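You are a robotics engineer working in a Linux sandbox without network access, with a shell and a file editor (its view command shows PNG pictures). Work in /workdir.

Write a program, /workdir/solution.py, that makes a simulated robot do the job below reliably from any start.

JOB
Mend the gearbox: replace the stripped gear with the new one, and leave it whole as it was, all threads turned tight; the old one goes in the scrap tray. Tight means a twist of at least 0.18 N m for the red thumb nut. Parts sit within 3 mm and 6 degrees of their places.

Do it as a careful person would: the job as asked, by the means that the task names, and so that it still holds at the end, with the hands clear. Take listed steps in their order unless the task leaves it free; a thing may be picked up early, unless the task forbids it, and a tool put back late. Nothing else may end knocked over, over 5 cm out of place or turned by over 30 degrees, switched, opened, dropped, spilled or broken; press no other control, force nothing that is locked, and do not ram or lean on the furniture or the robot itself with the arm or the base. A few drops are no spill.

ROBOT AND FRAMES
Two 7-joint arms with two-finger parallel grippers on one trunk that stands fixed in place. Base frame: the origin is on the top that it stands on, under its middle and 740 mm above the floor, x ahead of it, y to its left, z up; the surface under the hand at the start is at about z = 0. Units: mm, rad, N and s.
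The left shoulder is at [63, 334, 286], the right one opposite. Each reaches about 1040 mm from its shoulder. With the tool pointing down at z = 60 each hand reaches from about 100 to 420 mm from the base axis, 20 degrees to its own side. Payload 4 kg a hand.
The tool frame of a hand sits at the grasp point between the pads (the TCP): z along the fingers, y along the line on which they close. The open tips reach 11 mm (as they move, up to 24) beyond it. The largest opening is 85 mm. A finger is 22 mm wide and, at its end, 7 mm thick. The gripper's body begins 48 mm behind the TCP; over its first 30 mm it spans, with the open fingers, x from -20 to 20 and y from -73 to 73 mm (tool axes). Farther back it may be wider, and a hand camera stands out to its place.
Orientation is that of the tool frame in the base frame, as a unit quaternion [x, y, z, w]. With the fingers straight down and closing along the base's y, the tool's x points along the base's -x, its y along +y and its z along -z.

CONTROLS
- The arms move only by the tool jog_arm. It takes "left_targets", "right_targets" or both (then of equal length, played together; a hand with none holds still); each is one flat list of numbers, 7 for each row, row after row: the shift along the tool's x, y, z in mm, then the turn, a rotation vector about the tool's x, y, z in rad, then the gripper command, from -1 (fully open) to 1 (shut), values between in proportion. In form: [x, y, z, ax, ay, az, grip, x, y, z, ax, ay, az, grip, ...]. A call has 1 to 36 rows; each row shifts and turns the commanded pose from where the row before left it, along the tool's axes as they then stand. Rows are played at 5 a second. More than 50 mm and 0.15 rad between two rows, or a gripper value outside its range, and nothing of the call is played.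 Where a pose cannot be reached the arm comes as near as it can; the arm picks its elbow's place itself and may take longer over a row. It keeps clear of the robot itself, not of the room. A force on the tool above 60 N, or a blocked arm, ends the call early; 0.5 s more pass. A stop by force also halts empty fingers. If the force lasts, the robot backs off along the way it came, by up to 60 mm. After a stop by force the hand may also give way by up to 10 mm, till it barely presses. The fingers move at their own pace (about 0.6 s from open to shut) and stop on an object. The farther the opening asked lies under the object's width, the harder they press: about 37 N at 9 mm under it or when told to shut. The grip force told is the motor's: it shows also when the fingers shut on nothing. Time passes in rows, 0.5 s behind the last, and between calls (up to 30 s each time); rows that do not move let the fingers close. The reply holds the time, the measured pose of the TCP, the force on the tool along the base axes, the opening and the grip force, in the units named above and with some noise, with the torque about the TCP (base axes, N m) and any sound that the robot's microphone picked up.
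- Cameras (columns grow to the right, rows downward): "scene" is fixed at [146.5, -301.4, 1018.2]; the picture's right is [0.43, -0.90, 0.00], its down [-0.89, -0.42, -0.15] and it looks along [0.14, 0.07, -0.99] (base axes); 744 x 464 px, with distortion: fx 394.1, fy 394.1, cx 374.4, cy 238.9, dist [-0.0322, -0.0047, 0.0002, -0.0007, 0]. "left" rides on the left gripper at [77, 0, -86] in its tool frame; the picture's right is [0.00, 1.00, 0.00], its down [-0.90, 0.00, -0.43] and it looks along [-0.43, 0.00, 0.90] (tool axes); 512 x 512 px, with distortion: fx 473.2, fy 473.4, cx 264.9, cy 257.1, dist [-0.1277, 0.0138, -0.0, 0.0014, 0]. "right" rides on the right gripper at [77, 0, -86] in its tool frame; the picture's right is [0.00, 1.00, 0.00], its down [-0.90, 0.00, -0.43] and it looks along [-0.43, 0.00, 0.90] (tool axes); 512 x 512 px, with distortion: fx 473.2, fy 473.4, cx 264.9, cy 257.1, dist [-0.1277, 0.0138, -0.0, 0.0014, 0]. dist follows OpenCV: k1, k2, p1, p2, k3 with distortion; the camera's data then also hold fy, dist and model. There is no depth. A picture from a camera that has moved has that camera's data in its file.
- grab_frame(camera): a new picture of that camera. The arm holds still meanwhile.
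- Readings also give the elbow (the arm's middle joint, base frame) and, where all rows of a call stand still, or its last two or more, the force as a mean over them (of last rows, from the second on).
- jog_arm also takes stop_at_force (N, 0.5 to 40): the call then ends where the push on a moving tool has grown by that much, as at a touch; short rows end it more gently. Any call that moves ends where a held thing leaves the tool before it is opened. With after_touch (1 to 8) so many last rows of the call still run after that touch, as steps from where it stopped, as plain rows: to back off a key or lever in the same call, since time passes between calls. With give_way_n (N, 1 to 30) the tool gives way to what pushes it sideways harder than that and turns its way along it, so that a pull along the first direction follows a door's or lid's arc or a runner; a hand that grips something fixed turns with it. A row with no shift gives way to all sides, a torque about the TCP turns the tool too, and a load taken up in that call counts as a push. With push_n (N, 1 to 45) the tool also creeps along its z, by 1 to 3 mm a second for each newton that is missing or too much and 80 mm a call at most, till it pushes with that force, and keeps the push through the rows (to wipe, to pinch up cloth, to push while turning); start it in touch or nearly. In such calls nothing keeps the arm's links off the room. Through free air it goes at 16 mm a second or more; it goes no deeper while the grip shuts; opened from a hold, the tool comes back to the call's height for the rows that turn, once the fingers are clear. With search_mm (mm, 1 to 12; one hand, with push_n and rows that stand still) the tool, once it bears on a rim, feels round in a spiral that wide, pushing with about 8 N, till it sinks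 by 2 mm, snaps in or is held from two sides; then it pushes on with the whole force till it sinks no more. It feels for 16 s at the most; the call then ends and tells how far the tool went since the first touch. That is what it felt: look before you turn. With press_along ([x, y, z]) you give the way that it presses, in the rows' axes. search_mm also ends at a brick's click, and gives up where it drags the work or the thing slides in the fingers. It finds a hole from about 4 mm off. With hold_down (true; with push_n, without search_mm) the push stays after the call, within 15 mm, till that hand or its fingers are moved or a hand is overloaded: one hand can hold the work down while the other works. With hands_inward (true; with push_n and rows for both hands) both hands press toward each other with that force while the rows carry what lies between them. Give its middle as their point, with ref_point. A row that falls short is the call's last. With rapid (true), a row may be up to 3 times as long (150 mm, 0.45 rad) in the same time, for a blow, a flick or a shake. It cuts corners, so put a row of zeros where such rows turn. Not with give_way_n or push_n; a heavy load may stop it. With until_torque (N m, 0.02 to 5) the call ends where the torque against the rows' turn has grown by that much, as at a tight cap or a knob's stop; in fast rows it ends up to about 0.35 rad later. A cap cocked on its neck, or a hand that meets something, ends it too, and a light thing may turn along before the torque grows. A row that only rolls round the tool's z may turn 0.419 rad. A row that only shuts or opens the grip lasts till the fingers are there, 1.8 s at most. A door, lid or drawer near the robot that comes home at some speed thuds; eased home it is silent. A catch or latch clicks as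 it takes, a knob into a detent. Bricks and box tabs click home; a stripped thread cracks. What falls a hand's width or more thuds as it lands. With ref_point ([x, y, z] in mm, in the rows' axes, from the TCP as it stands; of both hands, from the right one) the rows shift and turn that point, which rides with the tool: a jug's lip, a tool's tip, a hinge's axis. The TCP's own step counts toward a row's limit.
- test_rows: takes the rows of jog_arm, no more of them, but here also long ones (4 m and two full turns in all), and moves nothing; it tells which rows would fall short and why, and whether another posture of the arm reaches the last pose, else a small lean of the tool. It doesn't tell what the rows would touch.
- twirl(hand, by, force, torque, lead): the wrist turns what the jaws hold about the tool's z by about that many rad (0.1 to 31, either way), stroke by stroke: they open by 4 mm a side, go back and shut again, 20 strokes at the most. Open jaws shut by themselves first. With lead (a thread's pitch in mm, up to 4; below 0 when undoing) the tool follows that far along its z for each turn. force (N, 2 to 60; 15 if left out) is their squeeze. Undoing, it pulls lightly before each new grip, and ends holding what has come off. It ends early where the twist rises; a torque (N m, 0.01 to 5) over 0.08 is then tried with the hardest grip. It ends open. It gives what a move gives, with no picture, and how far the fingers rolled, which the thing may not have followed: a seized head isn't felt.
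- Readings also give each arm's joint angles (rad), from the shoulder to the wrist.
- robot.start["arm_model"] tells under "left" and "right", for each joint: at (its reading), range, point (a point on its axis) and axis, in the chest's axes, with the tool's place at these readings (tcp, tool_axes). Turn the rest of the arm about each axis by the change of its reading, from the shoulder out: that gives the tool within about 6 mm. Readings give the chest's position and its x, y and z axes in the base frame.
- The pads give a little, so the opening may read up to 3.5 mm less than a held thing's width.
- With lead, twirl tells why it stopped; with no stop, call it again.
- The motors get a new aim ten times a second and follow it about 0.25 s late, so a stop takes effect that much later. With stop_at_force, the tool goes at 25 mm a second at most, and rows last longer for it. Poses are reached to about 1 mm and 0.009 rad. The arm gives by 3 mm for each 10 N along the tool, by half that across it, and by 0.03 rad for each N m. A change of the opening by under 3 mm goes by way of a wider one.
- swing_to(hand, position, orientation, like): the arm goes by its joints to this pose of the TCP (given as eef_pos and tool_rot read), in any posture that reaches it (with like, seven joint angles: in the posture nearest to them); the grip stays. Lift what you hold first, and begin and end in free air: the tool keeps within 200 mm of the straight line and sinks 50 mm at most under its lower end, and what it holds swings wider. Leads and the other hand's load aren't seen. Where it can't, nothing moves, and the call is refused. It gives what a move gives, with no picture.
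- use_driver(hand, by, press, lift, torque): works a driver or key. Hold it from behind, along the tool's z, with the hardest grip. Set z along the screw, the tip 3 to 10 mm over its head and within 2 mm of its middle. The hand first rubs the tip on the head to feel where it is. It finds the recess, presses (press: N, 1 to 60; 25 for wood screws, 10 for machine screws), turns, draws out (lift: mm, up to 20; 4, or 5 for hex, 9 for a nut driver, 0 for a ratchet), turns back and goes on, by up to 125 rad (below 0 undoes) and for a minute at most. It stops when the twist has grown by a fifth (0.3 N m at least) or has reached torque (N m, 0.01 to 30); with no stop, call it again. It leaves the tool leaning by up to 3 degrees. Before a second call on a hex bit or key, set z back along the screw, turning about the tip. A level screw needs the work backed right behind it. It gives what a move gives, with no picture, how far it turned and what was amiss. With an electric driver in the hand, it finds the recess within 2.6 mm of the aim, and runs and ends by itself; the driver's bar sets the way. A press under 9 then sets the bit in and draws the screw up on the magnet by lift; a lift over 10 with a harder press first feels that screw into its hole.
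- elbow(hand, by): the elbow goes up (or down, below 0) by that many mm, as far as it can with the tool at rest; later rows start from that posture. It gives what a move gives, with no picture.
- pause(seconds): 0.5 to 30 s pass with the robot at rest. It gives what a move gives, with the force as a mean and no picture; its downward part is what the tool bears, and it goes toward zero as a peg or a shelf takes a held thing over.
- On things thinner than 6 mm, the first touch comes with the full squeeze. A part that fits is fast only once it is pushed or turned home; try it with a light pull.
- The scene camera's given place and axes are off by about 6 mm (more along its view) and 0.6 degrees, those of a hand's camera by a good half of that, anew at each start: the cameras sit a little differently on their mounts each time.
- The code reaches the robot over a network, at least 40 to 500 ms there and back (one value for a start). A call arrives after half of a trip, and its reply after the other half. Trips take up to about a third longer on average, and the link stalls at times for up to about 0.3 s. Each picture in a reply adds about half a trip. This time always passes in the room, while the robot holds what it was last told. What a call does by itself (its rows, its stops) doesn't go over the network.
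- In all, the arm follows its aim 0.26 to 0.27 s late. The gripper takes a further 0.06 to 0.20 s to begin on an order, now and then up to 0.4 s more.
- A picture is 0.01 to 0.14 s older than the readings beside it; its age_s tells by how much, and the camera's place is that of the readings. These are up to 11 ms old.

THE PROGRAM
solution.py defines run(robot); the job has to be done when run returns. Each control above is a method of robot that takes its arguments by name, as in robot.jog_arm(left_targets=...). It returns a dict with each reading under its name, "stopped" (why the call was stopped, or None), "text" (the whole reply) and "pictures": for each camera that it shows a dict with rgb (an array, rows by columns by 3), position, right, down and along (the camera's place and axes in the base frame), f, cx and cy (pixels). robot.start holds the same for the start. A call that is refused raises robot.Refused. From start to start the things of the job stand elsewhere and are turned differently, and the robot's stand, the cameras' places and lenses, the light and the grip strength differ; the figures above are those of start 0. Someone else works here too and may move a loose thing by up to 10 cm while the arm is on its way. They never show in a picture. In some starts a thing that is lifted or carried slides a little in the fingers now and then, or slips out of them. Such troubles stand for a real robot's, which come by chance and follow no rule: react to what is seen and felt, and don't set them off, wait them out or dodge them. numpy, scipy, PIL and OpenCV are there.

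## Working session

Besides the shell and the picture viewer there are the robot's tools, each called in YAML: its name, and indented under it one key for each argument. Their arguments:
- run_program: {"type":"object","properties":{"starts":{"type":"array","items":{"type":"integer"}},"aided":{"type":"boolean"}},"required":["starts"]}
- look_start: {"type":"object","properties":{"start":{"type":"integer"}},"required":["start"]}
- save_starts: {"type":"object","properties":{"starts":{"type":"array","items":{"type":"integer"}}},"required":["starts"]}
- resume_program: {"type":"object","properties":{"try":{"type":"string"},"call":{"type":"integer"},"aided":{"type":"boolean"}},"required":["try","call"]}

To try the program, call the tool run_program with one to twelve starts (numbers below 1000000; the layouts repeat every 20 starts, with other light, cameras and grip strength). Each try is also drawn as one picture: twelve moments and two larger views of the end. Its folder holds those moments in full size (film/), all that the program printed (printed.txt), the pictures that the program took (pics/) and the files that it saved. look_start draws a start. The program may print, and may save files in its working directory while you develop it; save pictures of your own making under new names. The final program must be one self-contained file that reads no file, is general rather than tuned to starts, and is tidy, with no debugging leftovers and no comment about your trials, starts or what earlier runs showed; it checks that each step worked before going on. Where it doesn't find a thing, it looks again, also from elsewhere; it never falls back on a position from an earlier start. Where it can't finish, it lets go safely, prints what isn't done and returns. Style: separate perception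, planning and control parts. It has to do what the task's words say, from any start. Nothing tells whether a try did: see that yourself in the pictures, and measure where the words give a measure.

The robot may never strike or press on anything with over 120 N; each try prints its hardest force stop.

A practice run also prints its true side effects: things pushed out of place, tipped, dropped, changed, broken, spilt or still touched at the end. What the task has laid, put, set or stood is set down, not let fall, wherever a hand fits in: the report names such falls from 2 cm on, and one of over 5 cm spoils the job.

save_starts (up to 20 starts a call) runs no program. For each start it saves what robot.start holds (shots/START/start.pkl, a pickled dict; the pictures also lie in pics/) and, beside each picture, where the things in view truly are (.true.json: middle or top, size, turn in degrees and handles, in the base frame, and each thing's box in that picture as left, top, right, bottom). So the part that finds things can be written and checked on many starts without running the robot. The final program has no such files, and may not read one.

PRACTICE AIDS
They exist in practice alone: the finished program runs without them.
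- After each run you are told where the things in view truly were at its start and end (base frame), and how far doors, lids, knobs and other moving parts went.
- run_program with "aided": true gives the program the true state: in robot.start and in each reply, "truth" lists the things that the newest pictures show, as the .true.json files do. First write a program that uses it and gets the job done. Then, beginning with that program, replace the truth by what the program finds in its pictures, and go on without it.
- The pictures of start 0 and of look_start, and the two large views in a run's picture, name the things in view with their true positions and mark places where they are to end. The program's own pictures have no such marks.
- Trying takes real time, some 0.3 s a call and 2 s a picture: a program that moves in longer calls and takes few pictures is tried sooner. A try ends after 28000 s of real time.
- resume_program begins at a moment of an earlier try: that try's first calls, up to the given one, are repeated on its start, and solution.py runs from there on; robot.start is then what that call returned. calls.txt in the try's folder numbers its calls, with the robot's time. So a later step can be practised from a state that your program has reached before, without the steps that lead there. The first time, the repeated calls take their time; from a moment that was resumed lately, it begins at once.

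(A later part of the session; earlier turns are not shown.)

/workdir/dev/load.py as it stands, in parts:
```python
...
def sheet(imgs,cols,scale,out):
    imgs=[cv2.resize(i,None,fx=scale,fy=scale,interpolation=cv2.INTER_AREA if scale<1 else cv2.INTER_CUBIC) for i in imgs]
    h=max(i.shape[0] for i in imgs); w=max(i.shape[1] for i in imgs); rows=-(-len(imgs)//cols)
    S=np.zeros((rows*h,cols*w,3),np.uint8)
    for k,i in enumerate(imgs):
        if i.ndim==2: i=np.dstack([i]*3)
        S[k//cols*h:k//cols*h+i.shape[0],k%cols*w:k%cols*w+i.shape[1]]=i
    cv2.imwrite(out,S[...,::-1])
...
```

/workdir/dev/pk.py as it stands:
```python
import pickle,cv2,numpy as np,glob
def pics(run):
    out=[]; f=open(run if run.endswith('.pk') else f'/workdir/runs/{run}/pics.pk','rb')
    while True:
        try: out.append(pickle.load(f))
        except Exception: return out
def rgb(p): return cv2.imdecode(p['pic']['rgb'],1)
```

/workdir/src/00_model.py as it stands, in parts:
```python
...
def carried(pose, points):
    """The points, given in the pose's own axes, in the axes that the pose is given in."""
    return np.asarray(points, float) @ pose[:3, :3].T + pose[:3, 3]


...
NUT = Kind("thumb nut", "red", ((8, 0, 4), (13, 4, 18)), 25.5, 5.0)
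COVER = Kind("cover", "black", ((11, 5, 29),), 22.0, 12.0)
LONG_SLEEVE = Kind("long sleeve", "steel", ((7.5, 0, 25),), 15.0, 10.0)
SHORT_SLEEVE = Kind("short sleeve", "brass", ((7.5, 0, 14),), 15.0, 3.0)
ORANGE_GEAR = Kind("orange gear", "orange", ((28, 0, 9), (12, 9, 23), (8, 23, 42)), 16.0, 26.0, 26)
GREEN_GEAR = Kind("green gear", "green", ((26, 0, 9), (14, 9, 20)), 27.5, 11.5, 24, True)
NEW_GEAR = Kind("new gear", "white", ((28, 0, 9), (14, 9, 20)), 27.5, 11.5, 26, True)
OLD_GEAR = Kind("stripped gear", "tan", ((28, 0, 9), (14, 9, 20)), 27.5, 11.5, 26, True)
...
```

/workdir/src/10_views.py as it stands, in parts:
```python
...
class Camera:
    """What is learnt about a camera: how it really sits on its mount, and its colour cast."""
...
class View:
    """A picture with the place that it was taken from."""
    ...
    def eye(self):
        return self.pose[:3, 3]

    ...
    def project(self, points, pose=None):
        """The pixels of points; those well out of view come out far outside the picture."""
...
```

run_program:
  starts: [1,2,3,5,6,7,8,9,10,11,13,16]
  aided: true

```text
start 1: the program ran to its end; ended at 836 s after 485 calls; force stops 0; side effects: gearbox cover is still touched; picture: runs/015_start1/film.png
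truly, at the start (base frame, mm): new gear middle [233.0, 85.0, 10.0], turned -177.0 degrees; green gear middle [215.0, -258.0, 42.0], turned -90.0 degrees; orange output gear middle [215.0, -296.0, 64.0], turned -90.0 degrees; long sleeve middle [215.0, -221.0, 54.0], turned -90.0 degrees; short sleeve middle [215.0, -258.0, 59.0], turned -90.0 degrees; clear gearbox cover middle [215.0, -252.0, 82.0], turned -90.0 degrees; red thumb nut middle [183.0, -160.0, 81.0], turned -90.0 degrees; red thumb nut middle [247.0, -160.0, 81.0], turned -90.0 degrees; red thumb nut middle [215.0, -344.0, 81.0], turned -90.0 degrees; stripped gear middle [217.0, -221.0, 31.0], turned -90.0 degrees; scrap tray top [230.0, -530.0, 4.0], turned -90.0 degrees; leaflet middle [584.0, -142.0, 133.0], turned -71.0 degrees; scrap tray middle [230.0, -530.0, 18.0], turned -90.0 degrees; small stock bin middle [300.0, -835.0, 35.0], turned -90.0 degrees
truly, at the end (base frame, mm): new gear middle [215.0, -222.0, 31.0], turned 145.0 degrees; green gear middle [215.0, -258.0, 42.0], turned -103.0 degrees; orange output gear middle [215.0, -296.0, 64.0], turned -98.0 degrees; long sleeve middle [215.0, -221.0, 54.0], turned -90.0 degrees; short sleeve middle [215.0, -258.0, 59.0], turned -112.0 degrees; clear gearbox cover middle [213.0, -251.0, 98.0], turned -96.0 degrees; red thumb nut middle [226.0, -65.0, 9.0], turned 34.0 degrees; red thumb nut middle [295.0, -87.0, 9.0], turned -20.0 degrees; red thumb nut middle [366.0, -183.0, 9.0], turned 176.0 degrees; stripped gear middle [231.0, -532.0, 14.0], turned 150.0 degrees; scrap tray top [230.0, -530.0, 4.0], turned -90.0 degrees; scrap tray middle [230.0, -530.0, 18.0], turned -90.0 degrees; leaflet middle [584.0, -142.0, 133.0], turned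 -71.0 degrees; small stock bin middle [300.0, -835.0, 35.0], turned -90.0 degrees
Stuck('the cover stopped 17.4 mm short of its seat')

start 2: the program ran to its end; ended at 1364 s after 648 calls; force stops 0; side effects: none; picture: runs/015_start2/film.png
truly, at the start (base frame, mm): new gear middle [279.0, 278.0, 10.0], turned -8.0 degrees; green gear middle [215.0, 42.0, 42.0], turned -90.0 degrees; orange output gear middle [215.0, 4.0, 64.0], turned -90.0 degrees; long sleeve middle [215.0, 79.0, 54.0], turned -90.0 degrees; short sleeve middle [215.0, 42.0, 59.0], turned -90.0 degrees; clear gearbox cover middle [215.0, 48.0, 82.0], turned -90.0 degrees; red thumb nut middle [183.0, 140.0, 81.0], turned -90.0 degrees; red thumb nut middle [247.0, 140.0, 81.0], turned -90.0 degrees; red thumb nut middle [215.0, -44.0, 81.0], turned -90.0 degrees; stripped gear middle [217.0, 79.0, 31.0], turned -90.0 degrees; scrap tray top [230.0, -230.0, 4.0], turned -90.0 degrees; leaflet middle [531.0, 77.0, 133.0], turned -99.0 degrees; scrap tray middle [230.0, -230.0, 18.0], turned -90.0 degrees
truly, at the end (base frame, mm): new gear middle [215.0, 79.0, 31.0], turned -7.0 degrees; green gear middle [215.0, 42.0, 42.0], turned -87.0 degrees; orange output gear middle [215.0, 4.0, 64.0], turned -91.0 degrees; long sleeve middle [215.0, 79.0, 54.0], turned -90.0 degrees; short sleeve middle [215.0, 43.0, 59.0], turned -90.0 degrees; clear gearbox cover middle [215.0, 49.0, 81.0], turned -90.0 degrees; red thumb nut middle [183.0, 140.0, 81.0], turned -87.0 degrees; red thumb nut middle [247.0, 140.0, 81.0], turned -99.0 degrees; red thumb nut middle [215.0, -44.0, 81.0], turned -106.0 degrees; stripped gear middle [236.0, -211.0, 14.0], turned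 -120.0 degrees; scrap tray top [230.0, -230.0, 4.0], turned -90.0 degrees; scrap tray middle [230.0, -230.0, 18.0], turned -90.0 degrees; leaflet middle [531.0, 77.0, 133.0], turned -99.0 degrees; small stock bin middle [300.0, 635.0, 35.0], turned -90.0 degrees
done

start 3: the program ran to its end; ended at 950 s after 472 calls; force stops 0; side effects: none; picture: runs/015_start3/film.png
truly, at the start (base frame, mm): new gear middle [135.0, 36.0, 10.0], turned 77.0 degrees; green gear middle [215.0, -258.0, 42.0], turned -90.0 degrees; orange output gear middle [215.0, -296.0, 64.0], turned -90.0 degrees; long sleeve middle [215.0, -221.0, 54.0], turned -90.0 degrees; short sleeve middle [215.0, -258.0, 59.0], turned -90.0 degrees; clear gearbox cover middle [215.0, -252.0, 82.0], turned -90.0 degrees; red thumb nut middle [183.0, -160.0, 81.0], turned -90.0 degrees; red thumb nut middle [247.0, -160.0, 81.0], turned -90.0 degrees; red thumb nut middle [215.0, -344.0, 81.0], turned -90.0 degrees; stripped gear middle [217.0, -221.0, 31.0], turned -90.0 degrees; scrap tray top [230.0, -530.0, 4.0], turned -90.0 degrees; leaflet middle [565.0, -312.0, 133.0], turned -104.0 degrees; scrap tray middle [230.0, -530.0, 18.0], turned -90.0 degrees
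truly, at the end (base frame, mm): new gear middle [135.0, 36.0, 10.0], turned 77.0 degrees; green gear middle [128.0, -64.0, 10.0], turned -90.0 degrees; orange output gear middle [537.0, 57.0, 21.0], turned -60.0 degrees; long sleeve middle [345.0, -233.0, 13.0], turned -30.0 degrees; short sleeve middle [391.0, -87.0, 7.0], turned -60.0 degrees; clear gearbox cover middle [333.0, 55.0, 15.0], turned -1.0 degrees; red thumb nut middle [224.0, -63.0, 9.0], turned 37.0 degrees; red thumb nut middle [367.0, -161.0, 9.0], turned 10.0 degrees; red thumb nut middle [320.0, -64.0, 9.0], turned 167.0 degrees; stripped gear middle [489.0, 180.0, 10.0], turned -30.0 degrees; scrap tray top [230.0, -530.0, 4.0], turned -90.0 degrees; small stock bin middle [300.0, 335.0, 35.0], turned -90.0 degrees; small stock bin middle [300.0, -835.0, 35.0], turned -90.0 degrees; scrap tray middle [230.0, -530.0, 18.0], turned -90.0 degrees
Stuck('the stripped gear could not be brought to the tray')

start 5: the program ran to its end; ended at 528 s after 278 calls; force stops 0; side effects: none; picture: runs/015_start5/film.png
truly, at the start (base frame, mm): new gear middle [391.0, -249.0, 10.0], turned 150.0 degrees; green gear middle [215.0, -258.0, 42.0], turned -90.0 degrees; orange output gear middle [215.0, -296.0, 64.0], turned -90.0 degrees; long sleeve middle [215.0, -221.0, 54.0], turned -90.0 degrees; short sleeve middle [215.0, -258.0, 59.0], turned -90.0 degrees; clear gearbox cover middle [215.0, -252.0, 82.0], turned -90.0 degrees; red thumb nut middle [183.0, -160.0, 81.0], turned -90.0 degrees; red thumb nut middle [247.0, -160.0, 81.0], turned -90.0 degrees; red thumb nut middle [215.0, -344.0, 81.0], turned -90.0 degrees; stripped gear middle [217.0, -221.0,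 31.0], turned -90.0 degrees; leaflet middle [604.0, -253.0, 133.0], turned -76.0 degrees; small stock bin middle [300.0, -835.0, 35.0], turned -90.0 degrees
truly, at the end (base frame, mm): new gear middle [391.0, -249.0, 10.0], turned 150.0 degrees; green gear middle [215.0, -258.0, 42.0], turned -90.0 degrees; orange output gear middle [215.0, -296.0, 64.0], turned -90.0 degrees; long sleeve middle [199.0, 31.0, 13.0], turned -60.0 degrees; short sleeve middle [215.0, -258.0, 59.0], turned -92.0 degrees; clear gearbox cover middle [385.0, 66.0, 15.0], turned 120.0 degrees; red thumb nut middle [223.0, -64.0, 9.0], turned 37.0 degrees; red thumb nut middle [319.0, -63.0, 9.0], turned 9.0 degrees; red thumb nut middle [277.0, -9.0, 13.0], turned -160.0 degrees; stripped gear middle [217.0, -221.0, 31.0], turned -90.0 degrees; scrap tray top [230.0, -530.0, 4.0], turned -90.0 degrees; scrap tray middle [230.0, -530.0, 18.0], turned -90.0 degrees; leaflet middle [604.0, -253.0, 133.0], turned -76.0 degrees; small stock bin middle [300.0, -835.0, 35.0], turned -90.0 degrees
Stuck('tipped')

start 6: the program ran to its end; ended at 1313 s after 635 calls; force stops 0; side effects: none; picture: runs/015_start6/film.png
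truly, at the start (base frame, mm): new gear middle [313.0, -72.0, 10.0], turned 116.0 degrees; green gear middle [228.0, -136.0, 42.0], turned -45.0 degrees; orange output gear middle [255.0, -163.0, 64.0], turned -45.0 degrees; long sleeve middle [203.0, -111.0, 54.0], turned -45.0 degrees; short sleeve middle [228.0, -136.0, 59.0], turned -45.0 degrees; clear gearbox cover middle [224.0, -132.0, 82.0], turned -45.0 degrees; red thumb nut middle [136.0, -90.0, 81.0], turned -45.0 degrees; red thumb nut middle [182.0, -45.0, 81.0], turned -45.0 degrees; red thumb nut middle [289.0, -197.0, 81.0], turned -45.0 degrees; stripped gear middle [204.0, -109.0, 31.0], turned -45.0 degrees; scrap tray top [431.0, -318.0, 4.0], turned -45.0 degrees; leaflet middle [521.0, -6.0, 133.0], turned -35.0 degrees; scrap tray middle [431.0, -318.0, 18.0], turned -45.0 degrees
truly, at the end (base frame, mm): new gear middle [202.0, -111.0, 31.0], turned 52.0 degrees; green gear middle [229.0, -136.0, 42.0], turned -33.0 degrees; orange output gear middle [255.0, -163.0, 64.0], turned 157.0 degrees; long sleeve middle [202.0, -111.0, 54.0], turned -45.0 degrees; short sleeve middle [228.0, -137.0, 59.0], turned -45.0 degrees; clear gearbox cover middle [224.0, -132.0, 81.0], turned -45.0 degrees; red thumb nut middle [136.0, -90.0, 81.0], turned -39.0 degrees; red thumb nut middle [182.0, -45.0, 81.0], turned -59.0 degrees; red thumb nut middle [289.0, -197.0, 81.0], turned -52.0 degrees; stripped gear middle [421.0, -306.0, 14.0], turned -165.0 degrees; scrap tray top [431.0, -318.0, 4.0], turned -45.0 degrees; scrap tray middle [431.0, -318.0, 18.0], turned -45.0 degrees; leaflet middle [521.0, -6.0, 133.0], turned -35.0 degrees; small stock bin middle [697.0, -484.0, 35.0], turned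 -45.0 degrees
done

start 7: the program ran to its end; ended at 731 s after 425 calls; force stops 0; side effects: gearbox long is still touched; picture: runs/015_start7/film.png
truly, at the start (base frame, mm): new gear middle [70.0, 178.0, 10.0], turned -120.0 degrees; green gear middle [215.0, 42.0, 42.0], turned -90.0 degrees; orange output gear middle [215.0, 4.0, 64.0], turned -90.0 degrees; long sleeve middle [215.0, 79.0, 54.0], turned -90.0 degrees; short sleeve middle [215.0, 42.0, 59.0], turned -90.0 degrees; clear gearbox cover middle [215.0, 48.0, 82.0], turned -90.0 degrees; red thumb nut middle [183.0, 140.0, 81.0], turned -90.0 degrees; red thumb nut middle [247.0, 140.0, 81.0], turned -90.0 degrees; red thumb nut middle [215.0, -44.0, 81.0], turned -90.0 degrees; stripped gear middle [217.0, 79.0, 31.0], turned -90.0 degrees; scrap tray top [230.0, -230.0, 4.0], turned -90.0 degrees; leaflet middle [475.0, 82.0, 133.0], turned -70.0 degrees; scrap tray middle [230.0, -230.0, 18.0], turned -90.0 degrees
truly, at the end (base frame, mm): new gear middle [215.0, 78.0, 31.0], turned -90.0 degrees; green gear middle [215.0, 42.0, 42.0], turned -75.0 degrees; orange output gear middle [215.0, 4.0, 64.0], turned -97.0 degrees; long sleeve middle [216.0, 79.0, 82.0], turned 45.0 degrees; short sleeve middle [368.0, -65.0, 7.0], turned 127.0 degrees; clear gearbox cover middle [453.0, -284.0, 15.0], turned -150.0 degrees; red thumb nut middle [201.0, 223.0, 9.0], turned 6.0 degrees; leaflet middle [475.0, 82.0, 133.0], turned -70.0 degrees; small stock bin middle [300.0, 635.0, 35.0], turned -90.0 degrees
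Stuck('the long sleeve stopped 28.4 mm short of its seat')

start 8: the program ran to its end; ended at 727 s after 498 calls; force stops 0; side effects: none; picture: runs/015_start8/film.png
truly, at the start (base frame, mm): new gear middle [292.0, -6.0, 10.0], turned -172.0 degrees; green gear middle [215.0, -308.0, 42.0], turned -90.0 degrees; orange output gear middle [215.0, -346.0, 64.0], turned -90.0 degrees; long sleeve middle [215.0, -271.0, 54.0], turned -90.0 degrees; short sleeve middle [215.0, -308.0, 59.0], turned -90.0 degrees; clear gearbox cover middle [215.0, -302.0, 82.0], turned -90.0 degrees; red thumb nut middle [183.0, -210.0, 81.0], turned -90.0 degrees; red thumb nut middle [247.0, -210.0, 81.0], turned -90.0 degrees; red thumb nut middle [215.0, -394.0, 81.0], turned -90.0 degrees; stripped gear middle [217.0, -271.0, 31.0], turned -90.0 degrees; scrap tray top [230.0, -580.0, 4.0], turned -90.0 degrees; leaflet middle [541.0, -283.0, 133.0], turned -89.0 degrees; scrap tray middle [230.0, -580.0, 18.0], turned -90.0 degrees
truly, at the end (base frame, mm): new gear middle [292.0, -6.0, 10.0], turned -172.0 degrees; green gear middle [367.0, -88.0, 10.0], turned -90.0 degrees; orange output gear middle [197.0, 57.0, 21.0], turned -90.0 degrees; long sleeve middle [152.0, -136.0, 13.0], turned -90.0 degrees; short sleeve middle [369.0, -183.0, 7.0], turned -150.0 degrees; clear gearbox cover middle [404.0, 87.0, 15.0], turned 150.0 degrees; red thumb nut middle [225.0, -114.0, 9.0], turned 36.0 degrees; red thumb nut middle [295.0, -137.0, 9.0], turned -18.0 degrees; red thumb nut middle [201.0, -41.0, 9.0], turned 106.0 degrees; stripped gear middle [370.0, -281.0, 10.0], turned -150.0 degrees; scrap tray top [230.0, -580.0, 4.0], turned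 -90.0 degrees; leaflet middle [541.0, -283.0, 133.0], turned -89.0 degrees; scrap tray middle [230.0, -580.0, 18.0], turned -90.0 degrees; small stock bin middle [300.0, -885.0, 35.0], turned -90.0 degrees
Stuck('the stripped gear could not be brought to the tray')

start 9: the program ran to its end; ended at 1298 s after 620 calls; force stops 0; side effects: none; picture: runs/015_start9/film.png
truly, at the start (base frame, mm): new gear middle [237.0, 310.0, 10.0], turned 72.0 degrees; green gear middle [215.0, 42.0, 42.0], turned -90.0 degrees; orange output gear middle [215.0, 4.0, 64.0], turned -90.0 degrees; long sleeve middle [215.0, 79.0, 54.0], turned -90.0 degrees; short sleeve middle [215.0, 42.0, 59.0], turned -90.0 degrees; clear gearbox cover middle [215.0, 48.0, 82.0], turned -90.0 degrees; red thumb nut middle [183.0, 140.0, 81.0], turned -90.0 degrees; red thumb nut middle [247.0, 140.0, 81.0], turned -90.0 degrees; red thumb nut middle [215.0, -44.0, 81.0], turned -90.0 degrees; stripped gear middle [217.0, 79.0, 31.0], turned -90.0 degrees; scrap tray top [148.0, -116.0, 4.0], turned 172.0 degrees; leaflet middle [464.0, 127.0, 133.0], turned -85.0 degrees; small stock bin middle [300.0, 635.0, 35.0], turned -90.0 degrees; scrap tray middle [148.0, -116.0, 18.0], turned 172.0 degrees
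truly, at the end (base frame, mm): new gear middle [215.0, 78.0, 31.0], turned 62.0 degrees; green gear middle [215.0, 42.0, 42.0], turned -76.0 degrees; orange output gear middle [215.0, 4.0, 64.0], turned -97.0 degrees; long sleeve middle [215.0, 79.0, 54.0], turned -89.0 degrees; short sleeve middle [215.0, 42.0, 59.0], turned -23.0 degrees; clear gearbox cover middle [216.0, 49.0, 81.0], turned -90.0 degrees; red thumb nut middle [183.0, 140.0, 81.0], turned -77.0 degrees; red thumb nut middle [247.0, 140.0, 81.0], turned -73.0 degrees; red thumb nut middle [215.0, -44.0, 81.0], turned -108.0 degrees; stripped gear middle [153.0, -113.0, 14.0], turned -97.0 degrees; scrap tray top [148.0, -116.0, 4.0], turned 172.0 degrees; scrap tray middle [148.0, -116.0, 18.0], turned 172.0 degrees; leaflet middle [464.0, 127.0, 133.0], turned -85.0 degrees; small stock bin middle [300.0, 635.0, 35.0], turned -90.0 degrees
done

start 10: the program ran to its end; ended at 650 s after 357 calls; force stops 0; side effects: none; picture: runs/015_start10/film.png
truly, at the start (base frame, mm): new gear middle [50.0, 137.0, 10.0], turned 31.0 degrees; green gear middle [165.0, 92.0, 42.0], turned -90.0 degrees; orange output gear middle [165.0, 54.0, 64.0], turned -90.0 degrees; long sleeve middle [165.0, 129.0, 54.0], turned -90.0 degrees; short sleeve middle [165.0, 92.0, 59.0], turned -90.0 degrees; clear gearbox cover middle [165.0, 98.0, 82.0], turned -90.0 degrees; red thumb nut middle [133.0, 190.0, 81.0], turned -90.0 degrees; red thumb nut middle [197.0, 190.0, 81.0], turned -90.0 degrees; red thumb nut middle [165.0, 6.0, 81.0], turned -90.0 degrees; stripped gear middle [167.0, 129.0, 31.0], turned -90.0 degrees; scrap tray top [180.0, -180.0, 4.0], turned -90.0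 degrees; leaflet middle [407.0, 218.0, 133.0], turned -84.0 degrees; scrap tray middle [180.0, -180.0, 18.0], turned -90.0 degrees; small stock bin middle [250.0, 685.0, 35.0], turned -90.0 degrees
truly, at the end (base frame, mm): new gear middle [50.0, 137.0, 10.0], turned 31.0 degrees; green gear middle [320.0, -305.0, 10.0], turned -150.0 degrees; orange output gear middle [200.0, 368.0, 21.0], turned -180.0 degrees; long sleeve middle [321.0, -208.0, 13.0], turned -120.0 degrees; short sleeve middle [416.0, -352.0, 7.0], turned 180.0 degrees; clear gearbox cover middle [440.0, -171.0, 15.0], turned -90.0 degrees; red thumb nut middle [320.0, -137.0, 9.0], turned 149.0 degrees; red thumb nut middle [274.0, -65.0, 9.0], turned 7.0 degrees; red thumb nut middle [199.0, 272.0, 9.0], turned 9.0 degrees; stripped gear middle [167.0, 129.0, 31.0], turned -90.0 degrees; scrap tray top [180.0, -180.0, 4.0], turned -90.0 degrees; leaflet middle [407.0, 218.0, 133.0], turned -84.0 degrees; scrap tray middle [180.0, -180.0, 18.0], turned -90.0 degrees; small stock bin middle [250.0, 685.0, 35.0], turned -90.0 degrees
Stuck('tipped')

start 11: the program ran to its end; ended at 865 s after 476 calls; force stops 0; side effects: gearbox cover is still touched; picture: runs/015_start11/film.png
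truly, at the start (base frame, mm): green gear middle [264.0, -172.0, 42.0], turned -45.0 degrees; orange output gear middle [291.0, -199.0, 64.0], turned -45.0 degrees; long sleeve middle [238.0, -146.0, 54.0], turned -45.0 degrees; short sleeve middle [264.0, -172.0, 59.0], turned -45.0 degrees; clear gearbox cover middle [260.0, -168.0, 82.0], turned -45.0 degrees; red thumb nut middle [172.0, -125.0, 81.0], turned -45.0 degrees; red thumb nut middle [217.0, -80.0, 81.0], turned -45.0 degrees; red thumb nut middle [325.0, -233.0, 81.0], turned -45.0 degrees; stripped gear middle [239.0, -144.0, 31.0], turned -45.0 degrees; scrap tray top [467.0, -353.0, 4.0], turned -45.0 degrees; leaflet middle [513.0, -70.0, 133.0], turned -31.0 degrees; scrap tray middle [467.0, -353.0, 18.0], turned -45.0 degrees
truly, at the end (base frame, mm): new gear middle [238.0, -146.0, 31.0], turned -18.0 degrees; green gear middle [264.0, -171.0, 42.0], turned 1.0 degrees; orange output gear middle [291.0, -199.0, 64.0], turned -38.0 degrees; long sleeve middle [238.0, -146.0, 54.0], turned -45.0 degrees; short sleeve middle [264.0, -171.0, 59.0], turned -23.0 degrees; clear gearbox cover middle [260.0, -169.0, 84.0], turned -45.0 degrees; red thumb nut middle [174.0, 9.0, 9.0], turned 20.0 degrees; red thumb nut middle [150.0, -231.0, 9.0], turned 115.0 degrees; red thumb nut middle [247.0, 54.0, 9.0], turned 20.0 degrees; stripped gear middle [457.0, -342.0, 14.0], turned -44.0 degrees; scrap tray top [467.0, -353.0, 4.0], turned -45.0 degrees; leaflet middle [513.0, -70.0, 133.0], turned -31.0 degrees; scrap tray middle [467.0, -353.0, 18.0], turned -45.0 degrees
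Stuck('the cover stopped 3.4 mm short of its seat')

start 13: the program ran to its end; ended at 214 s after 174 calls; force stops 0; side effects: gearbox nut1 is still touched; picture: runs/015_start13/film.png
truly, at the start (base frame, mm): new gear middle [163.0, 407.0, 10.0], turned 110.0 degrees; green gear middle [215.0, 142.0, 42.0], turned -90.0 degrees; orange output gear middle [215.0, 104.0, 64.0], turned -90.0 degrees; long sleeve middle [215.0, 179.0, 54.0], turned -90.0 degrees; clear gearbox cover middle [215.0, 148.0, 82.0], turned -90.0 degrees; red thumb nut middle [183.0, 240.0, 81.0], turned -90.0 degrees; red thumb nut middle [215.0, 56.0, 81.0], turned -90.0 degrees; stripped gear middle [217.0, 179.0, 31.0], turned -90.0 degrees; scrap tray top [221.0, -37.0, 4.0], turned 82.0 degrees; leaflet middle [492.0, 232.0, 133.0], turned -99.0 degrees; small stock bin middle [300.0, 735.0, 35.0], turned -90.0 degrees; scrap tray middle [221.0, -37.0, 18.0], turned 82.0 degrees
truly, at the end (base frame, mm): new gear middle [163.0, 407.0, 10.0], turned 110.0 degrees; green gear middle [215.0, 142.0, 42.0], turned -90.0 degrees; orange output gear middle [215.0, 104.0, 64.0], turned -90.0 degrees; long sleeve middle [215.0, 179.0, 54.0], turned -90.0 degrees; short sleeve middle [215.0, 142.0, 59.0], turned -90.0 degrees; clear gearbox cover middle [215.0, 148.0, 82.0], turned -90.0 degrees; red thumb nut middle [183.0, 240.0, 123.0], turned 177.0 degrees; red thumb nut middle [247.0, 240.0, 81.0], turned -90.0 degrees; red thumb nut middle [215.0, 56.0, 81.0], turned -90.0 degrees; stripped gear middle [217.0, 179.0, 31.0], turned -90.0 degrees; scrap tray top [221.0, -37.0, 4.0], turned 82.0 degrees; leaflet middle [492.0, 232.0, 133.0],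 turned -99.0 degrees; scrap tray middle [221.0, -37.0, 18.0], turned 82.0 degrees; small stock bin middle [300.0, 735.0, 35.0], turned -90.0 degrees
Retry('the right hand has no way to set the thumb nut down')

start 16: the program ran to its end; ended at 737 s after 386 calls; force stops 0; side effects: gearbox second is still touched; picture: runs/015_start16/film.png
truly, at the start (base frame, mm): new gear middle [418.0, 166.0, 10.0], turned 135.0 degrees; green gear middle [253.0, 161.0, 42.0], turned -135.0 degrees; orange output gear middle [225.0, 134.0, 64.0], turned -135.0 degrees; long sleeve middle [278.0, 186.0, 54.0], turned -135.0 degrees; short sleeve middle [253.0, 161.0, 59.0], turned -135.0 degrees; clear gearbox cover middle [257.0, 165.0, 82.0], turned -135.0 degrees; red thumb nut middle [299.0, 252.0, 81.0], turned -135.0 degrees; red thumb nut middle [344.0, 207.0, 81.0], turned -135.0 degrees; red thumb nut middle [192.0, 100.0, 81.0], turned -135.0 degrees; stripped gear middle [280.0, 185.0, 31.0], turned -135.0 degrees; scrap tray top [161.0, 4.0, 4.0], turned 35.0 degrees; leaflet middle [488.0, -18.0, 133.0], turned -125.0 degrees; scrap tray middle [161.0, 4.0, 18.0], turned 35.0 degrees
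truly, at the end (base frame, mm): new gear middle [278.0, 186.0, 31.0], turned 73.0 degrees; green gear middle [250.0, 161.0, 82.0], turned -149.0 degrees; orange output gear middle [199.0, -135.0, 21.0], turned -151.0 degrees; long sleeve middle [296.0, -14.0, 13.0], turned -60.0 degrees; short sleeve middle [247.0, -65.0, 7.0], turned -60.0 degrees; clear gearbox cover middle [-4.0, 174.0, 15.0], turned 180.0 degrees; red thumb nut middle [177.0, 248.0, 9.0], turned -125.0 degrees; red thumb nut middle [319.0, 54.0, 9.0], turned -8.0 degrees; red thumb nut middle [391.0, 272.0, 9.0], turned -65.0 degrees; stripped gear middle [161.0, 10.0, 14.0], turned -84.0 degrees; scrap tray top [161.0, 4.0, 4.0], turned 35.0 degrees; scrap tray middle [161.0, 4.0, 18.0], turned 35.0 degrees; leaflet middle [488.0, -18.0, 133.0], turned -125.0 degrees; small stock bin middle [732.0, 520.0, 35.0], turned -135.0 degrees
Stuck('the green gear stopped 40.4 mm short of its seat')
```

```bash
cd /workdir/runs; for n in 1 2 3 5 6 7 8 9 10 11 13 16; do echo "== $n"; grep -E "MOVED|SLID|DROPPED|RECOVER|NOT IN|sound|leant|left the tool" 015_start$n/log.txt | sed 's/  */ /g; s/held \[[^]]*\]//; s/miss \[[^]]*\]//' | cut -c1-250 | uniq -f2 | head -12; done
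```

```text
== 1
 454.1 #205 hold w 25.8  d [-1.7 2.5 0.8] dyaw -77.3 tilt 0  SLID
== 2
 664.8 #340 RECOVER the fingers did not get hold of the new gear
 667.1 #343 truth [280.0, 222.0, 10.0] -3.0 0 d [ 1. -56. 0.] dyaw 5.0 MOVED
== 3
 519.3 #200 RECOVER the thumb nut did not come up: None
 765.7 #359 RECOVER the right hand has no way to the stripped gear
== 5
 420.2 #196 hold w 0.0  d [17.5 0.9 65.8] dyaw -40.1 tilt 90  SLID
 421.1 #197 reply [272.1 7.4 99.7] F [ 0.1 -0.8 1.1] w 0.0 stopped in row 1 (left hand): the held thing left the tool
 427.7 #202 truth [277.0, -9.0, 13.0] -160.0 90 d [ 1.1 -1. 4. ] dyaw -40.1 MOVED
 488.3 #250 RECOVER the short sleeve did not come up: stopped in row 5 (left hand): the force on the tool changed by as much as was asked; the commanded pose now lies on the row's line, as far along as the tool got
 506.5 #262 DROPPED short sleeve from [ 240.4 -237.8 226. ] [ 215.2 -258.4 0. ] {'name': 'short sleeve', 'centre': [215.0, -258.0, 59.0], 'size': [15.0, 15.0, 14.0], 'yaw': -92.0, 'tilt': 0, 'foot_top_z': [52.0, 66.0]} in box [ 6.3 -0. 58.6]
== 6
 723.9 #386 RECOVER the fingers did not get hold of the orange gear
 726.1 #389 truth [26.0, -249.0, 21.0] -2.0 0 d [-31.4 -64.5 0. ] dyaw -4.0 MOVED
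== 7
 650.3 #358 hold w 27.1  d [-0.1 1.5 -4.1] dyaw 0.2 tilt 0  SLID
 703.2 #399 RECOVER the fingers did not get hold of the long sleeve
 705.2 #402 truth [336.0, 95.0, 13.0] 149.0 0 d [-7. 87.1 0.5] dyaw -1.1 MOVED
== 8
 199.9 #109 hold w 25.3  d [ 3.1 1.6 -0.9] dyaw 124.6 tilt 1  SLID
 690.7 #375 RECOVER the right hand has no way to the stripped gear
== 9
 995.8 #525 hold w 25.7  d [3.1 0.9 0.7] dyaw 129.6 tilt 2  SLID
1132.6 #564 truth [247.0, 140.0, 81.0] -73.0 0 d [-2.1 -3.8 -0.3] dyaw 18.8 MOVED
== 10
 609.1 #329 RECOVER the stripped gear did not come up: stopped in row 8 (right hand): the force on the tool changed by as much as was asked; the commanded pose now lies on the row's line, as far along as the tool got
 629.0 #342 DROPPED stripped gear from [134.5 122.4 225.4] [165.4 129.5 0. ] {'name': 'stripped gear', 'centre': [167.0, 129.0, 31.0], 'size': [56.0, 52.0, 20.0], 'yaw': -90.0, 'tilt': 0, 'foot_top_z': [21.0, 41.0]} in box [-31.7 1.4 31.2]
== 11
 605.7 #299 reply [ 264.9 -173.3 130.5] F [ 0.8 -1.1 2.9] w 0.2 stopped in row 1 (left hand): the held thing left the tool
 605.7 #299 set_down left . table RAISED Retry('the left arm was stopped on its way: stopped in row 1 (left hand): the held thing left the tool; the commanded pose is now the measured one')
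 605.7 #299 RECOVER the left arm was stopped on its way: stopped in row 1 (left hand): the held thing left the tool; the commanded pose is now the measured one
 627.5 #312 DROPPED green gear from [ 287.4 -151.2 226.6] [ 264.9 -173.3 0. ] {'name': 'green gear', 'centre': [372.0, -132.0, 10.0], 'size': [52.0, 52.0, 20.0], 'yaw': -71.0, 'tilt': 0, 'foot_top_z': [0.0, 20.0]} in box [ 55. 104.1 9.8]
 858.5 #470 hold w 21.7  d [-0.7 2.8 -0.8] dyaw 0.0 tilt 0  SLID
== 13
 204.7 #147 RECOVER the right hand has no way to set the thumb nut down
== 16
 336.4 #156 hold w 24.9  d [3.7 0.2 0.6] dyaw 82.0 tilt 1  SLID
 447.7 #195 hold w 25.9  d [5. 0.7 0.6] dyaw 84.0 tilt 0  SLID
 459.7 #200 hold w 25.9  d [-2.7 -2.4 0.5] dyaw 84.4 tilt 0  SLID
```

```bash
cd /workdir/runs; L(){ grep "^ *[0-9]" 015_start$1/log.txt | grep -v "stroke\|note_hold\|check_hold\|activate\| sight \|grasp" | awk -v a=$2 -v b=$3 '$1>=a && $1<=b' | sed 's/  */ /g; s/; the commanded.*//' | cut -c1-175 | uniq -f2; }; echo ==1; L 1 815 840; echo ==3; L 3 505 525; L 3 760 772 | head -4;  echo ==5; L 5 412 422; L 5 480 490; echo ==7; L 7 645 668;  L 7 705 735; echo ==10; L 10 595 610; echo ==11; L 11 600 606;  L 11 845 866; echo ==13; L 13 200 205 | head -5; echo ==16; L 16 720 738
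```

```text
==1
 815.2 #467 truth [401.0, 159.0, 15.0] 28.0 0 d [-1.9 -0.1 0.5] dyaw -2.4 
 821.4 #473 hold w 22.3 held [ 0.6 0. 36.7] d [-0.9 1.9 -0.5] dyaw -2.4 tilt 0 miss [0. 0.4 0.3] 
 821.4 #473 close_on left cover opt[390.7 152.6 36.4] h-1.04 l0.00 c0.4 -> None
 822.9 #474 lift left opt[390.7 152.6 36.4] h-1.04 l0.00 c0.4 -> None
 830.1 #477 hold w 21.7 held [ 0.6 0. 36.7] d [-0.7 0.9 2.4] dyaw -6.0 tilt 0 miss [-0.2 -0. -0.1] 
 833.8 #481 approach_seat left -> opt[ 214.9 -239.4 103.9] h-3.15 l0.00 c2.0
 835.4 #482 reply [ 213.5 -239.4 121.3] F [ 0.1 -0.1 1.4] w 22.1 stopped in row 4 (left hand): touch
 835.4 #482 insert left RAISED Stuck('the cover stopped 17.4 mm short of its seat')
 835.4 #482 bring cover seat RAISED Stuck('the cover stopped 17.4 mm short of its seat')
 835.4 #482 Traceback (most recent call last):
 835.4 #485 real 1227.9363074302673
==3
 513.4 #198 is_attached left -> False
 513.4 #199 hold w 26.0 held [-0.5 -0.7 27.3] d [0. 0. 0.] dyaw -73.0 tilt 0 miss [ 0.7 -0.2 -2. ] 
 519.3 #200 reply [ 213.8 -344.7 127.6] F [ 0.4 -0.3 0.2] w 26.0 left hand out of reach, approached as far as the arm can: row 5 (row 5: the arm would meet the other arm; shor
 519.3 #200 lift left opt[ 214.7 -343.7 114.3] h0.86 l0.00 c0.0 RAISED Retry('the thumb nut did not come up: None')
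 519.3 #200 unscrew thumb nut RAISED Retry('the thumb nut did not come up: None')
 519.3 #200 RECOVER the thumb nut did not come up: None
 760.5 #335 truth [489.0, 180.0, 10.0] -30.0 0 d [0. 0.7 0. ] dyaw -0.2 
 760.5 #335 set_down left . table -> None
 765.7 #338 test_rows: right hand would fall short: row 12, 13, 14 (row 12: the arm would meet the other arm; short by 29.0 mm and 0.035 rad; no clear posture reaches the la
 765.7 #339 test_rows: right hand would fall short: row 12, 13, 14 (row 12: the arm would meet the other arm; short by 21.0 mm and 0.017 rad; no clear posture reaches the la
==5
 413.8 #192 lift left opt[ 215. -343.7 114.3] h0.86 l0.00 c0.0 -> None
 413.8 #192 unscrew thumb nut -> None
 420.2 #196 hold w 0.0 held [-0.3 -0.4 29.2] d [17.5 0.9 65.8] dyaw -40.1 tilt 90 miss [ 0. 0.3 -0.2] SLID
 421.1 #197 reply [272.1 7.4 99.7] F [ 0.1 -0.8 1.1] w 0.0 stopped in row 1 (left hand): the held thing left the tool
 481.0 #243 truth [215.0, -258.0, 59.0] -90.0 0 d [ 0. -0.2 -0.4] dyaw 0.0 
 486.6 #249 hold w 14.7 held [ 0.4 0. 28.2] d [0.2 0.1 0.4] dyaw 0.0 tilt 0 miss [0.3 0.3 0.5] 
 486.6 #249 close_on left short sleeve opt[ 215. -257.5 80.1] h-1.57 l0.00 c2.1 -> None
 488.3 #250 reply [ 215.2 -258.4 91.8] F [ 0.7 -0.7 0. ] w 7.8 stopped in row 5 (left hand): touch
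 488.3 #250 lift left opt[ 215. -257.5 80.1] h-1.57 l0.00 c2.1 RAISED Retry("the short sleeve did not come up: stopped in row 5 (left hand): the force on the tool changed by a
 488.3 #250 RECOVER the short sleeve did not come up: stopped in row 5 (left hand): the force on the tool changed by as much as was asked
==7
 650.3 #358 hold w 27.1 held [ 0.7 0. 35.4] d [-0.1 1.5 -4.1] dyaw 0.2 tilt 0 miss [-0.3 -0.1 2.9] SLID
 653.9 #362 approach_seat right -> opt[214.9 41.5 63.7] h1.57 l0.00 c0.8
 661.4 #363 reply [215.2 41.7 63.9] F [-0.2 1.7 0.5] w 27.1 stopped in row 33 (right hand): touch
 663.7 #366 truth [215.0, 42.0, 42.0] -75.0 0 d [-0.1 -0.4 -0.4] dyaw 0.2 
 663.7 #366 insert right -> None
 663.7 #366 bring green gear seat -> None
 667.6 #369 truth [249.0, 320.0, 21.0] -90.0 0 d [ 1.1 -0.5 0. ] dyaw 0.0 
 705.2 #402 truth [336.0, 95.0, 13.0] 149.0 0 d [-7. 87.1 0.5] dyaw -1.1 MOVED
 710.0 #405 truth [336.0, 95.0, 13.0] 149.0 0 d [0. 0. 0.5] dyaw 0.0 
 716.7 #412 hold w 14.7 held [-0. 0. 34.7] d [ 0.2 -0.2 -0.5] dyaw 0.0 tilt 0 miss [-0. -0.8 0. ] 
 716.7 #412 close_on right long sleeve opt[337.4 94.9 34.7] h3.39 l0.00 c2.0 -> None
 718.2 #413 lift right opt[337.4 94.9 34.7] h3.39 l0.00 c2.0 -> None
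 724.7 #417 hold w 14.7 held [-0. 0. 34.7] d [1.1 1.8 0.1] dyaw 0.2 tilt 0 miss [0.3 1.4 1.6] 
 728.3 #421 approach_seat right -> opt[216.4 78.5 76.1] h1.57 l0.00 c1.0
 730.7 #422 reply [215.7 77.6 104.5] F [-1.3 -2. 0.4] w 14.7 stopped in row 9 (right hand): touch
 730.7 #422 insert right RAISED Stuck('the long sleeve stopped 28.4 mm short of its seat')
 730.7 #422 bring long sleeve seat RAISED Stuck('the long sleeve stopped 28.4 mm short of its seat')
 730.7 #422 Traceback (most recent call last):
 730.7 #425 real 1091.5755531787872
==10
 601.0 #322 truth [167.0, 129.0, 31.0] -90.0 0 d [0. 0.4 0.2] dyaw -0.0 
 606.6 #328 hold w 27.5 held [ 3.1 0. 37.1] d [ 0.6 1.4 -0.3] dyaw 0.0 tilt 0 miss [-0.7 -1. 0.5] 
 606.6 #328 close_on right stripped gear opt[166.3 130.3 57.5] h1.31 l-0.12 c1.5 -> None
 609.1 #329 reply [165.4 129.5 73.3] F [-1.5 -0.8 -0.2] w 8.2 stopped in row 8 (right hand): touch
 609.1 #329 lift right opt[166.3 130.3 57.5] h1.31 l-0.12 c1.5 RAISED Retry("the stripped gear did not come up: stopped in row 8 (right hand): the force on the tool changed by
 609.1 #329 RECOVER the stripped gear did not come up: stopped in row 8 (right hand): the force on the tool changed by as much as was asked
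==11
 605.7 #299 reply [ 264.9 -173.3 130.5] F [ 0.8 -1.1 2.9] w 0.2 stopped in row 1 (left hand): the held thing left the tool
 605.7 #299 set_down left . table RAISED Retry('the left arm was stopped on its way: stopped in row 1 (left hand): the held thing left the tool
 605.7 #299 RECOVER the left arm was stopped on its way: stopped in row 1 (left hand): the held thing left the tool
 850.6 #466 hold w 21.7 held [ 0.2 0. 35.6] d [-1.6 0.5 -0.5] dyaw -0.3 tilt 0 miss [ 2.1 1.4 -0.8] 
 850.6 #466 close_on left cover opt[294.3 200.3 36.4] h-1.04 l0.00 c0.3 -> None
 852.4 #467 lift left opt[294.3 200.3 36.4] h-1.04 l0.00 c0.3 -> None
 858.5 #470 hold w 21.7 held [ 0.2 0. 35.6] d [-0.7 2.8 -0.8] dyaw 0.0 tilt 0 miss [ 0.4 1.5 -1.3] SLID
 860.9 #472 approach_seat left -> opt[ 252. -159.9 102. ] h-2.36 l0.00 c2.1
 863.7 #473 reply [ 251.5 -160. 105.4] F [-1.6 0.9 -0.8] w 21.7 stopped in row 10 (left hand): touch
 863.7 #473 insert left RAISED Stuck('the cover stopped 3.4 mm short of its seat')
 863.7 #473 bring cover seat RAISED Stuck('the cover stopped 3.4 mm short of its seat')
 863.7 #473 Traceback (most recent call last):
 863.7 #476 real 1205.5225491523743
==13
 202.0 #122 lift right opt[183.9 240.1 114. ] h2.16 l0.00 c0.0 -> None
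 202.0 #122 unscrew thumb nut -> None
 204.7 #124 test_rows: right hand would fall short: row 1 (row 1: the arm would meet the other arm; short by 107.0 mm and 0.0 rad; another posture of the arm reaches the las
 204.7 #125 test_rows: right hand would fall short: row 1 (row 1: the arm would meet the other arm; short by 132.0 mm and 0.0 rad; another posture of the arm reaches the las
 204.7 #126 test_rows: right hand would fall short: row 1 (row 1: the arm would meet the other arm; short by 107.0 mm and 0.0 rad; another posture of the arm reaches the las
==16
 725.0 #375 hold w 27.2 held [ 0.3 0. 36.6] d [-0.5 -2. 0. ] dyaw 0.0 tilt 0 miss [ 0.2 -0.2 1. ] 
 725.0 #375 close_on right green gear opt[366.1 106.1 35.6] h1.83 l0.00 c0.7 -> None
 726.8 #376 lift right opt[366.1 106.1 35.6] h1.83 l0.00 c0.7 -> None
 730.2 #379 hold w 27.2 held [ 0.3 0. 36.6] d [-2.2 -1.7 0.2] dyaw -0.1 tilt 0 miss [1.1 0.5 0.2] 
 733.5 #382 approach_seat right -> opt[250.8 160.8 68.2] h0.80 l0.00 c0.7
 735.7 #383 reply [250.1 161.1 108.6] F [ 0.5 -0.7 0. ] w 27.2 stopped in row 7 (right hand): touch
 735.7 #383 insert right RAISED Stuck('the green gear stopped 40.4 mm short of its seat')
 735.7 #383 bring green gear seat RAISED Stuck('the green gear stopped 40.4 mm short of its seat')
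 735.7 #383 Traceback (most recent call last):
 735.7 #386 real 1162.5069515705109
```

```bash
cd /workdir; mkdir -p data/runs; for d in runs/013_* runs/015_*; do cp $d/pics.pk data/runs/$(basename $d).pk; cp $d/log.txt data/runs/$(basename $d).txt; done; du -sh data/runs; cd dev; cat >> pk.py <<'E'
import os
def run_pics(name): return pics(f'/workdir/data/runs/{name}.pk')
RUNS=sorted(os.path.basename(f)[:-3] for f in glob.glob('/workdir/data/runs/*.pk'))
def views(name,S):
    """all pictures of a run as Views with the run's final mounts"""
    P=run_pics(name); cams={k:S.Camera() for k in ('scene','left','right')}
    for p in P:
        if p['mount'] is not None and not np.allclose(p['mount'],np.eye(4)): cams[p['cam']].mount=p['mount']; cams[p['cam']].calibrated=True
    for p in P:
        q=dict(p['pic']); q['rgb']=rgb(p); p['view']=S.View(q,cams[p['cam']],p['tool'],p['width']); p['run']=name
    return P
E
python3 - <<'E'
from pk import *; from load import sheet
P=run_pics('015_start9'); seen=set(); I=[]
for p in P:
    if p['load'] and p['tag'].endswith('check_hold') and 'approach' in p['tag'] or (p['load']=='thumb nut' and 'screw_on' in p['tag'] and p['tag'].endswith('check_hold')) or (p['load']=='stripped gear' and p['tag'].endswith('check_hold')):
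        if p['load'] not in seen: seen.add(p['load']); I.append(np.clip(rgb(p)*1.3,0,255).astype(np.uint8))
sheet(I,4,0.95,'a.png')
E
```

```text
348M	data/runs
```

View /workdir/dev/a.png

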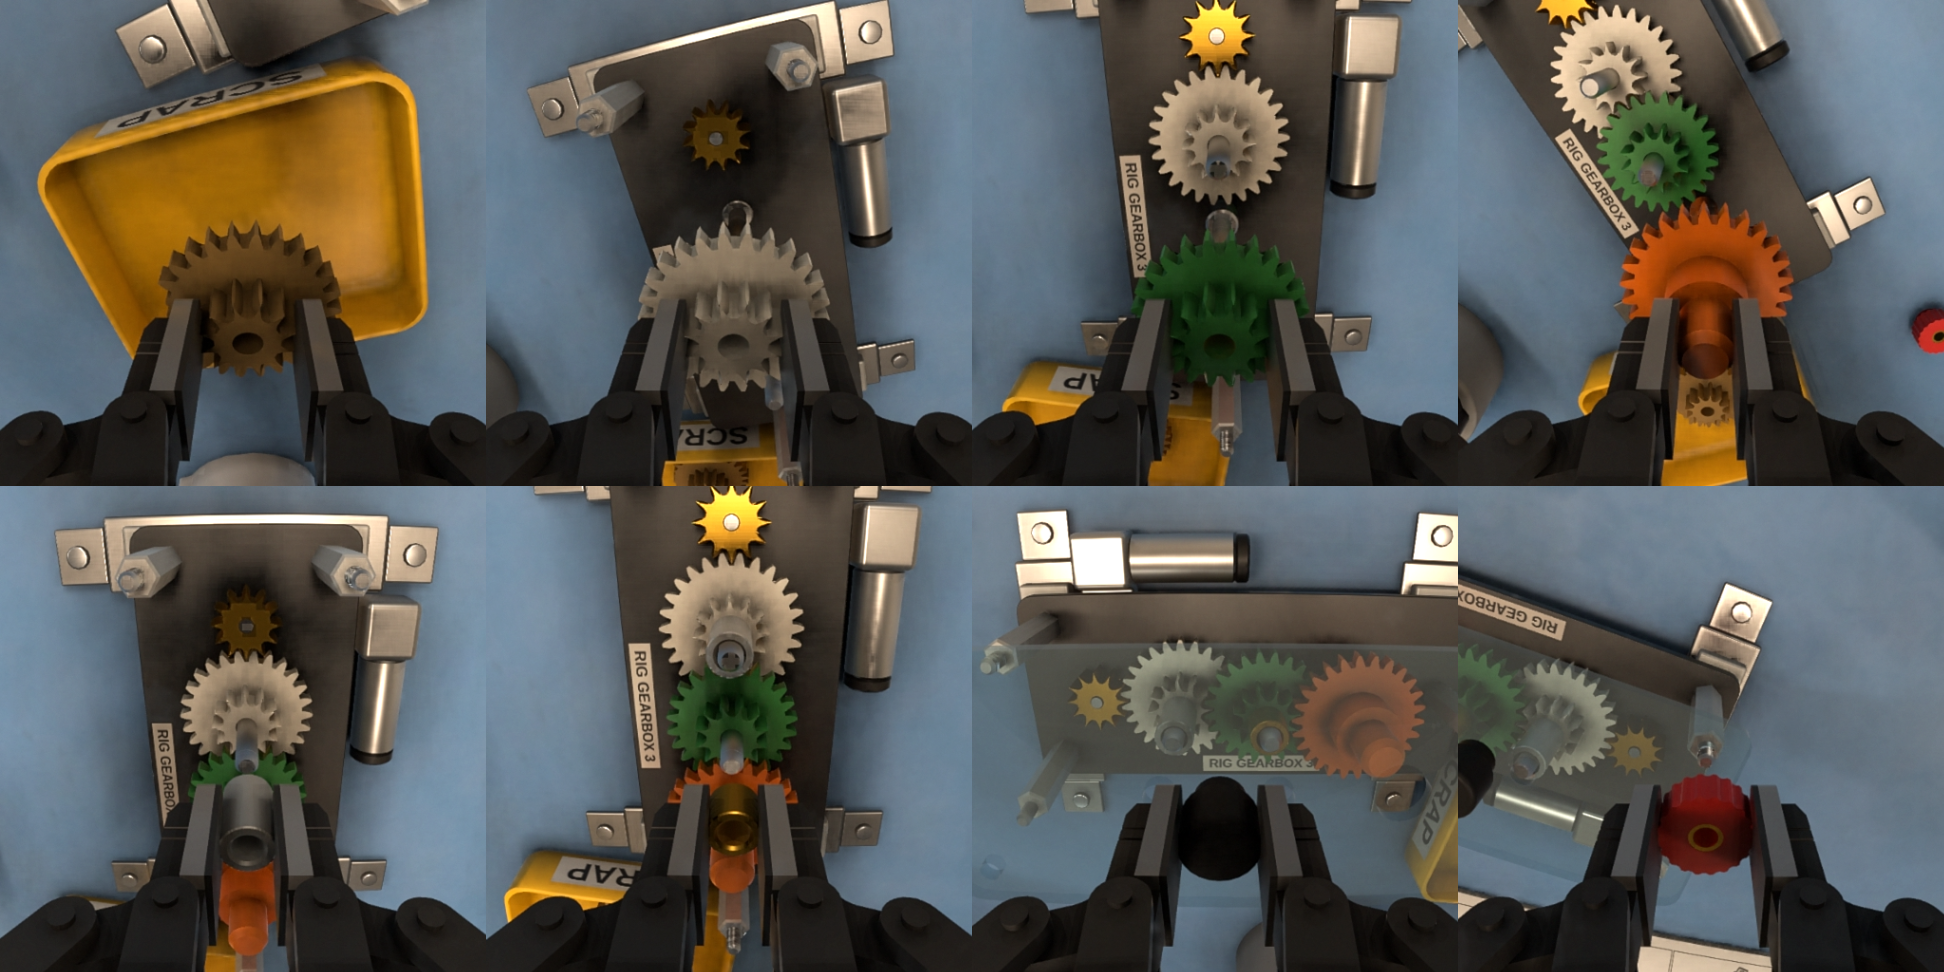

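```bash
cd /workdir/dev; python3 - <<'E'
from pk import *; from load import sheet; import S; from S import *
K={k.name:k for k in (NUT,COVER,LONG_SLEEVE,SHORT_SLEEVE,ORANGE_GEAR,GREEN_GEAR,NEW_GEAR,OLD_GEAR)}
I=[];C=[]
for run in ('015_start9','015_start6'):
  P=views(run,S); seen=set()
  for p in P:
    t=p['tag'].split('/')
    if t[-1].startswith('grasp:') and p['t']>600:
        name=t[-1][6:]
        if name in seen or name=='stripped gear': continue
        c=[q for q in p['parts'] if q[0]==name and q[1]=='table']
        if not c: continue
        q=min(c,key=lambda q:np.linalg.norm(q[2][:2,3]-p['tool'][:2,3])); seen.add(name); v=p['view']
        im=np.clip(v.image*1.3,0,255).astype(np.uint8)
        if name=='cover': C.append(im); continue
        px=v.project(carried(q[2],(0,0,K[name].height/2))); I.append(cv2.resize(cv2.getRectSubPix(im,(150,150),tuple(map(float,px))),None,fx=2.1,fy=2.1,interpolation=cv2.INTER_CUBIC))
sheet(I,6,1,'a.png'); sheet(C,2,1.3,'b.png')
a=cv2.imread('a.png'); b=cv2.imread('b.png'); b=np.pad(b,((0,0),(0,a.shape[1]-b.shape[1]),(0,0))); cv2.imwrite('a.png',np.vstack([a,b]))
E
```

```text
(no output)
```

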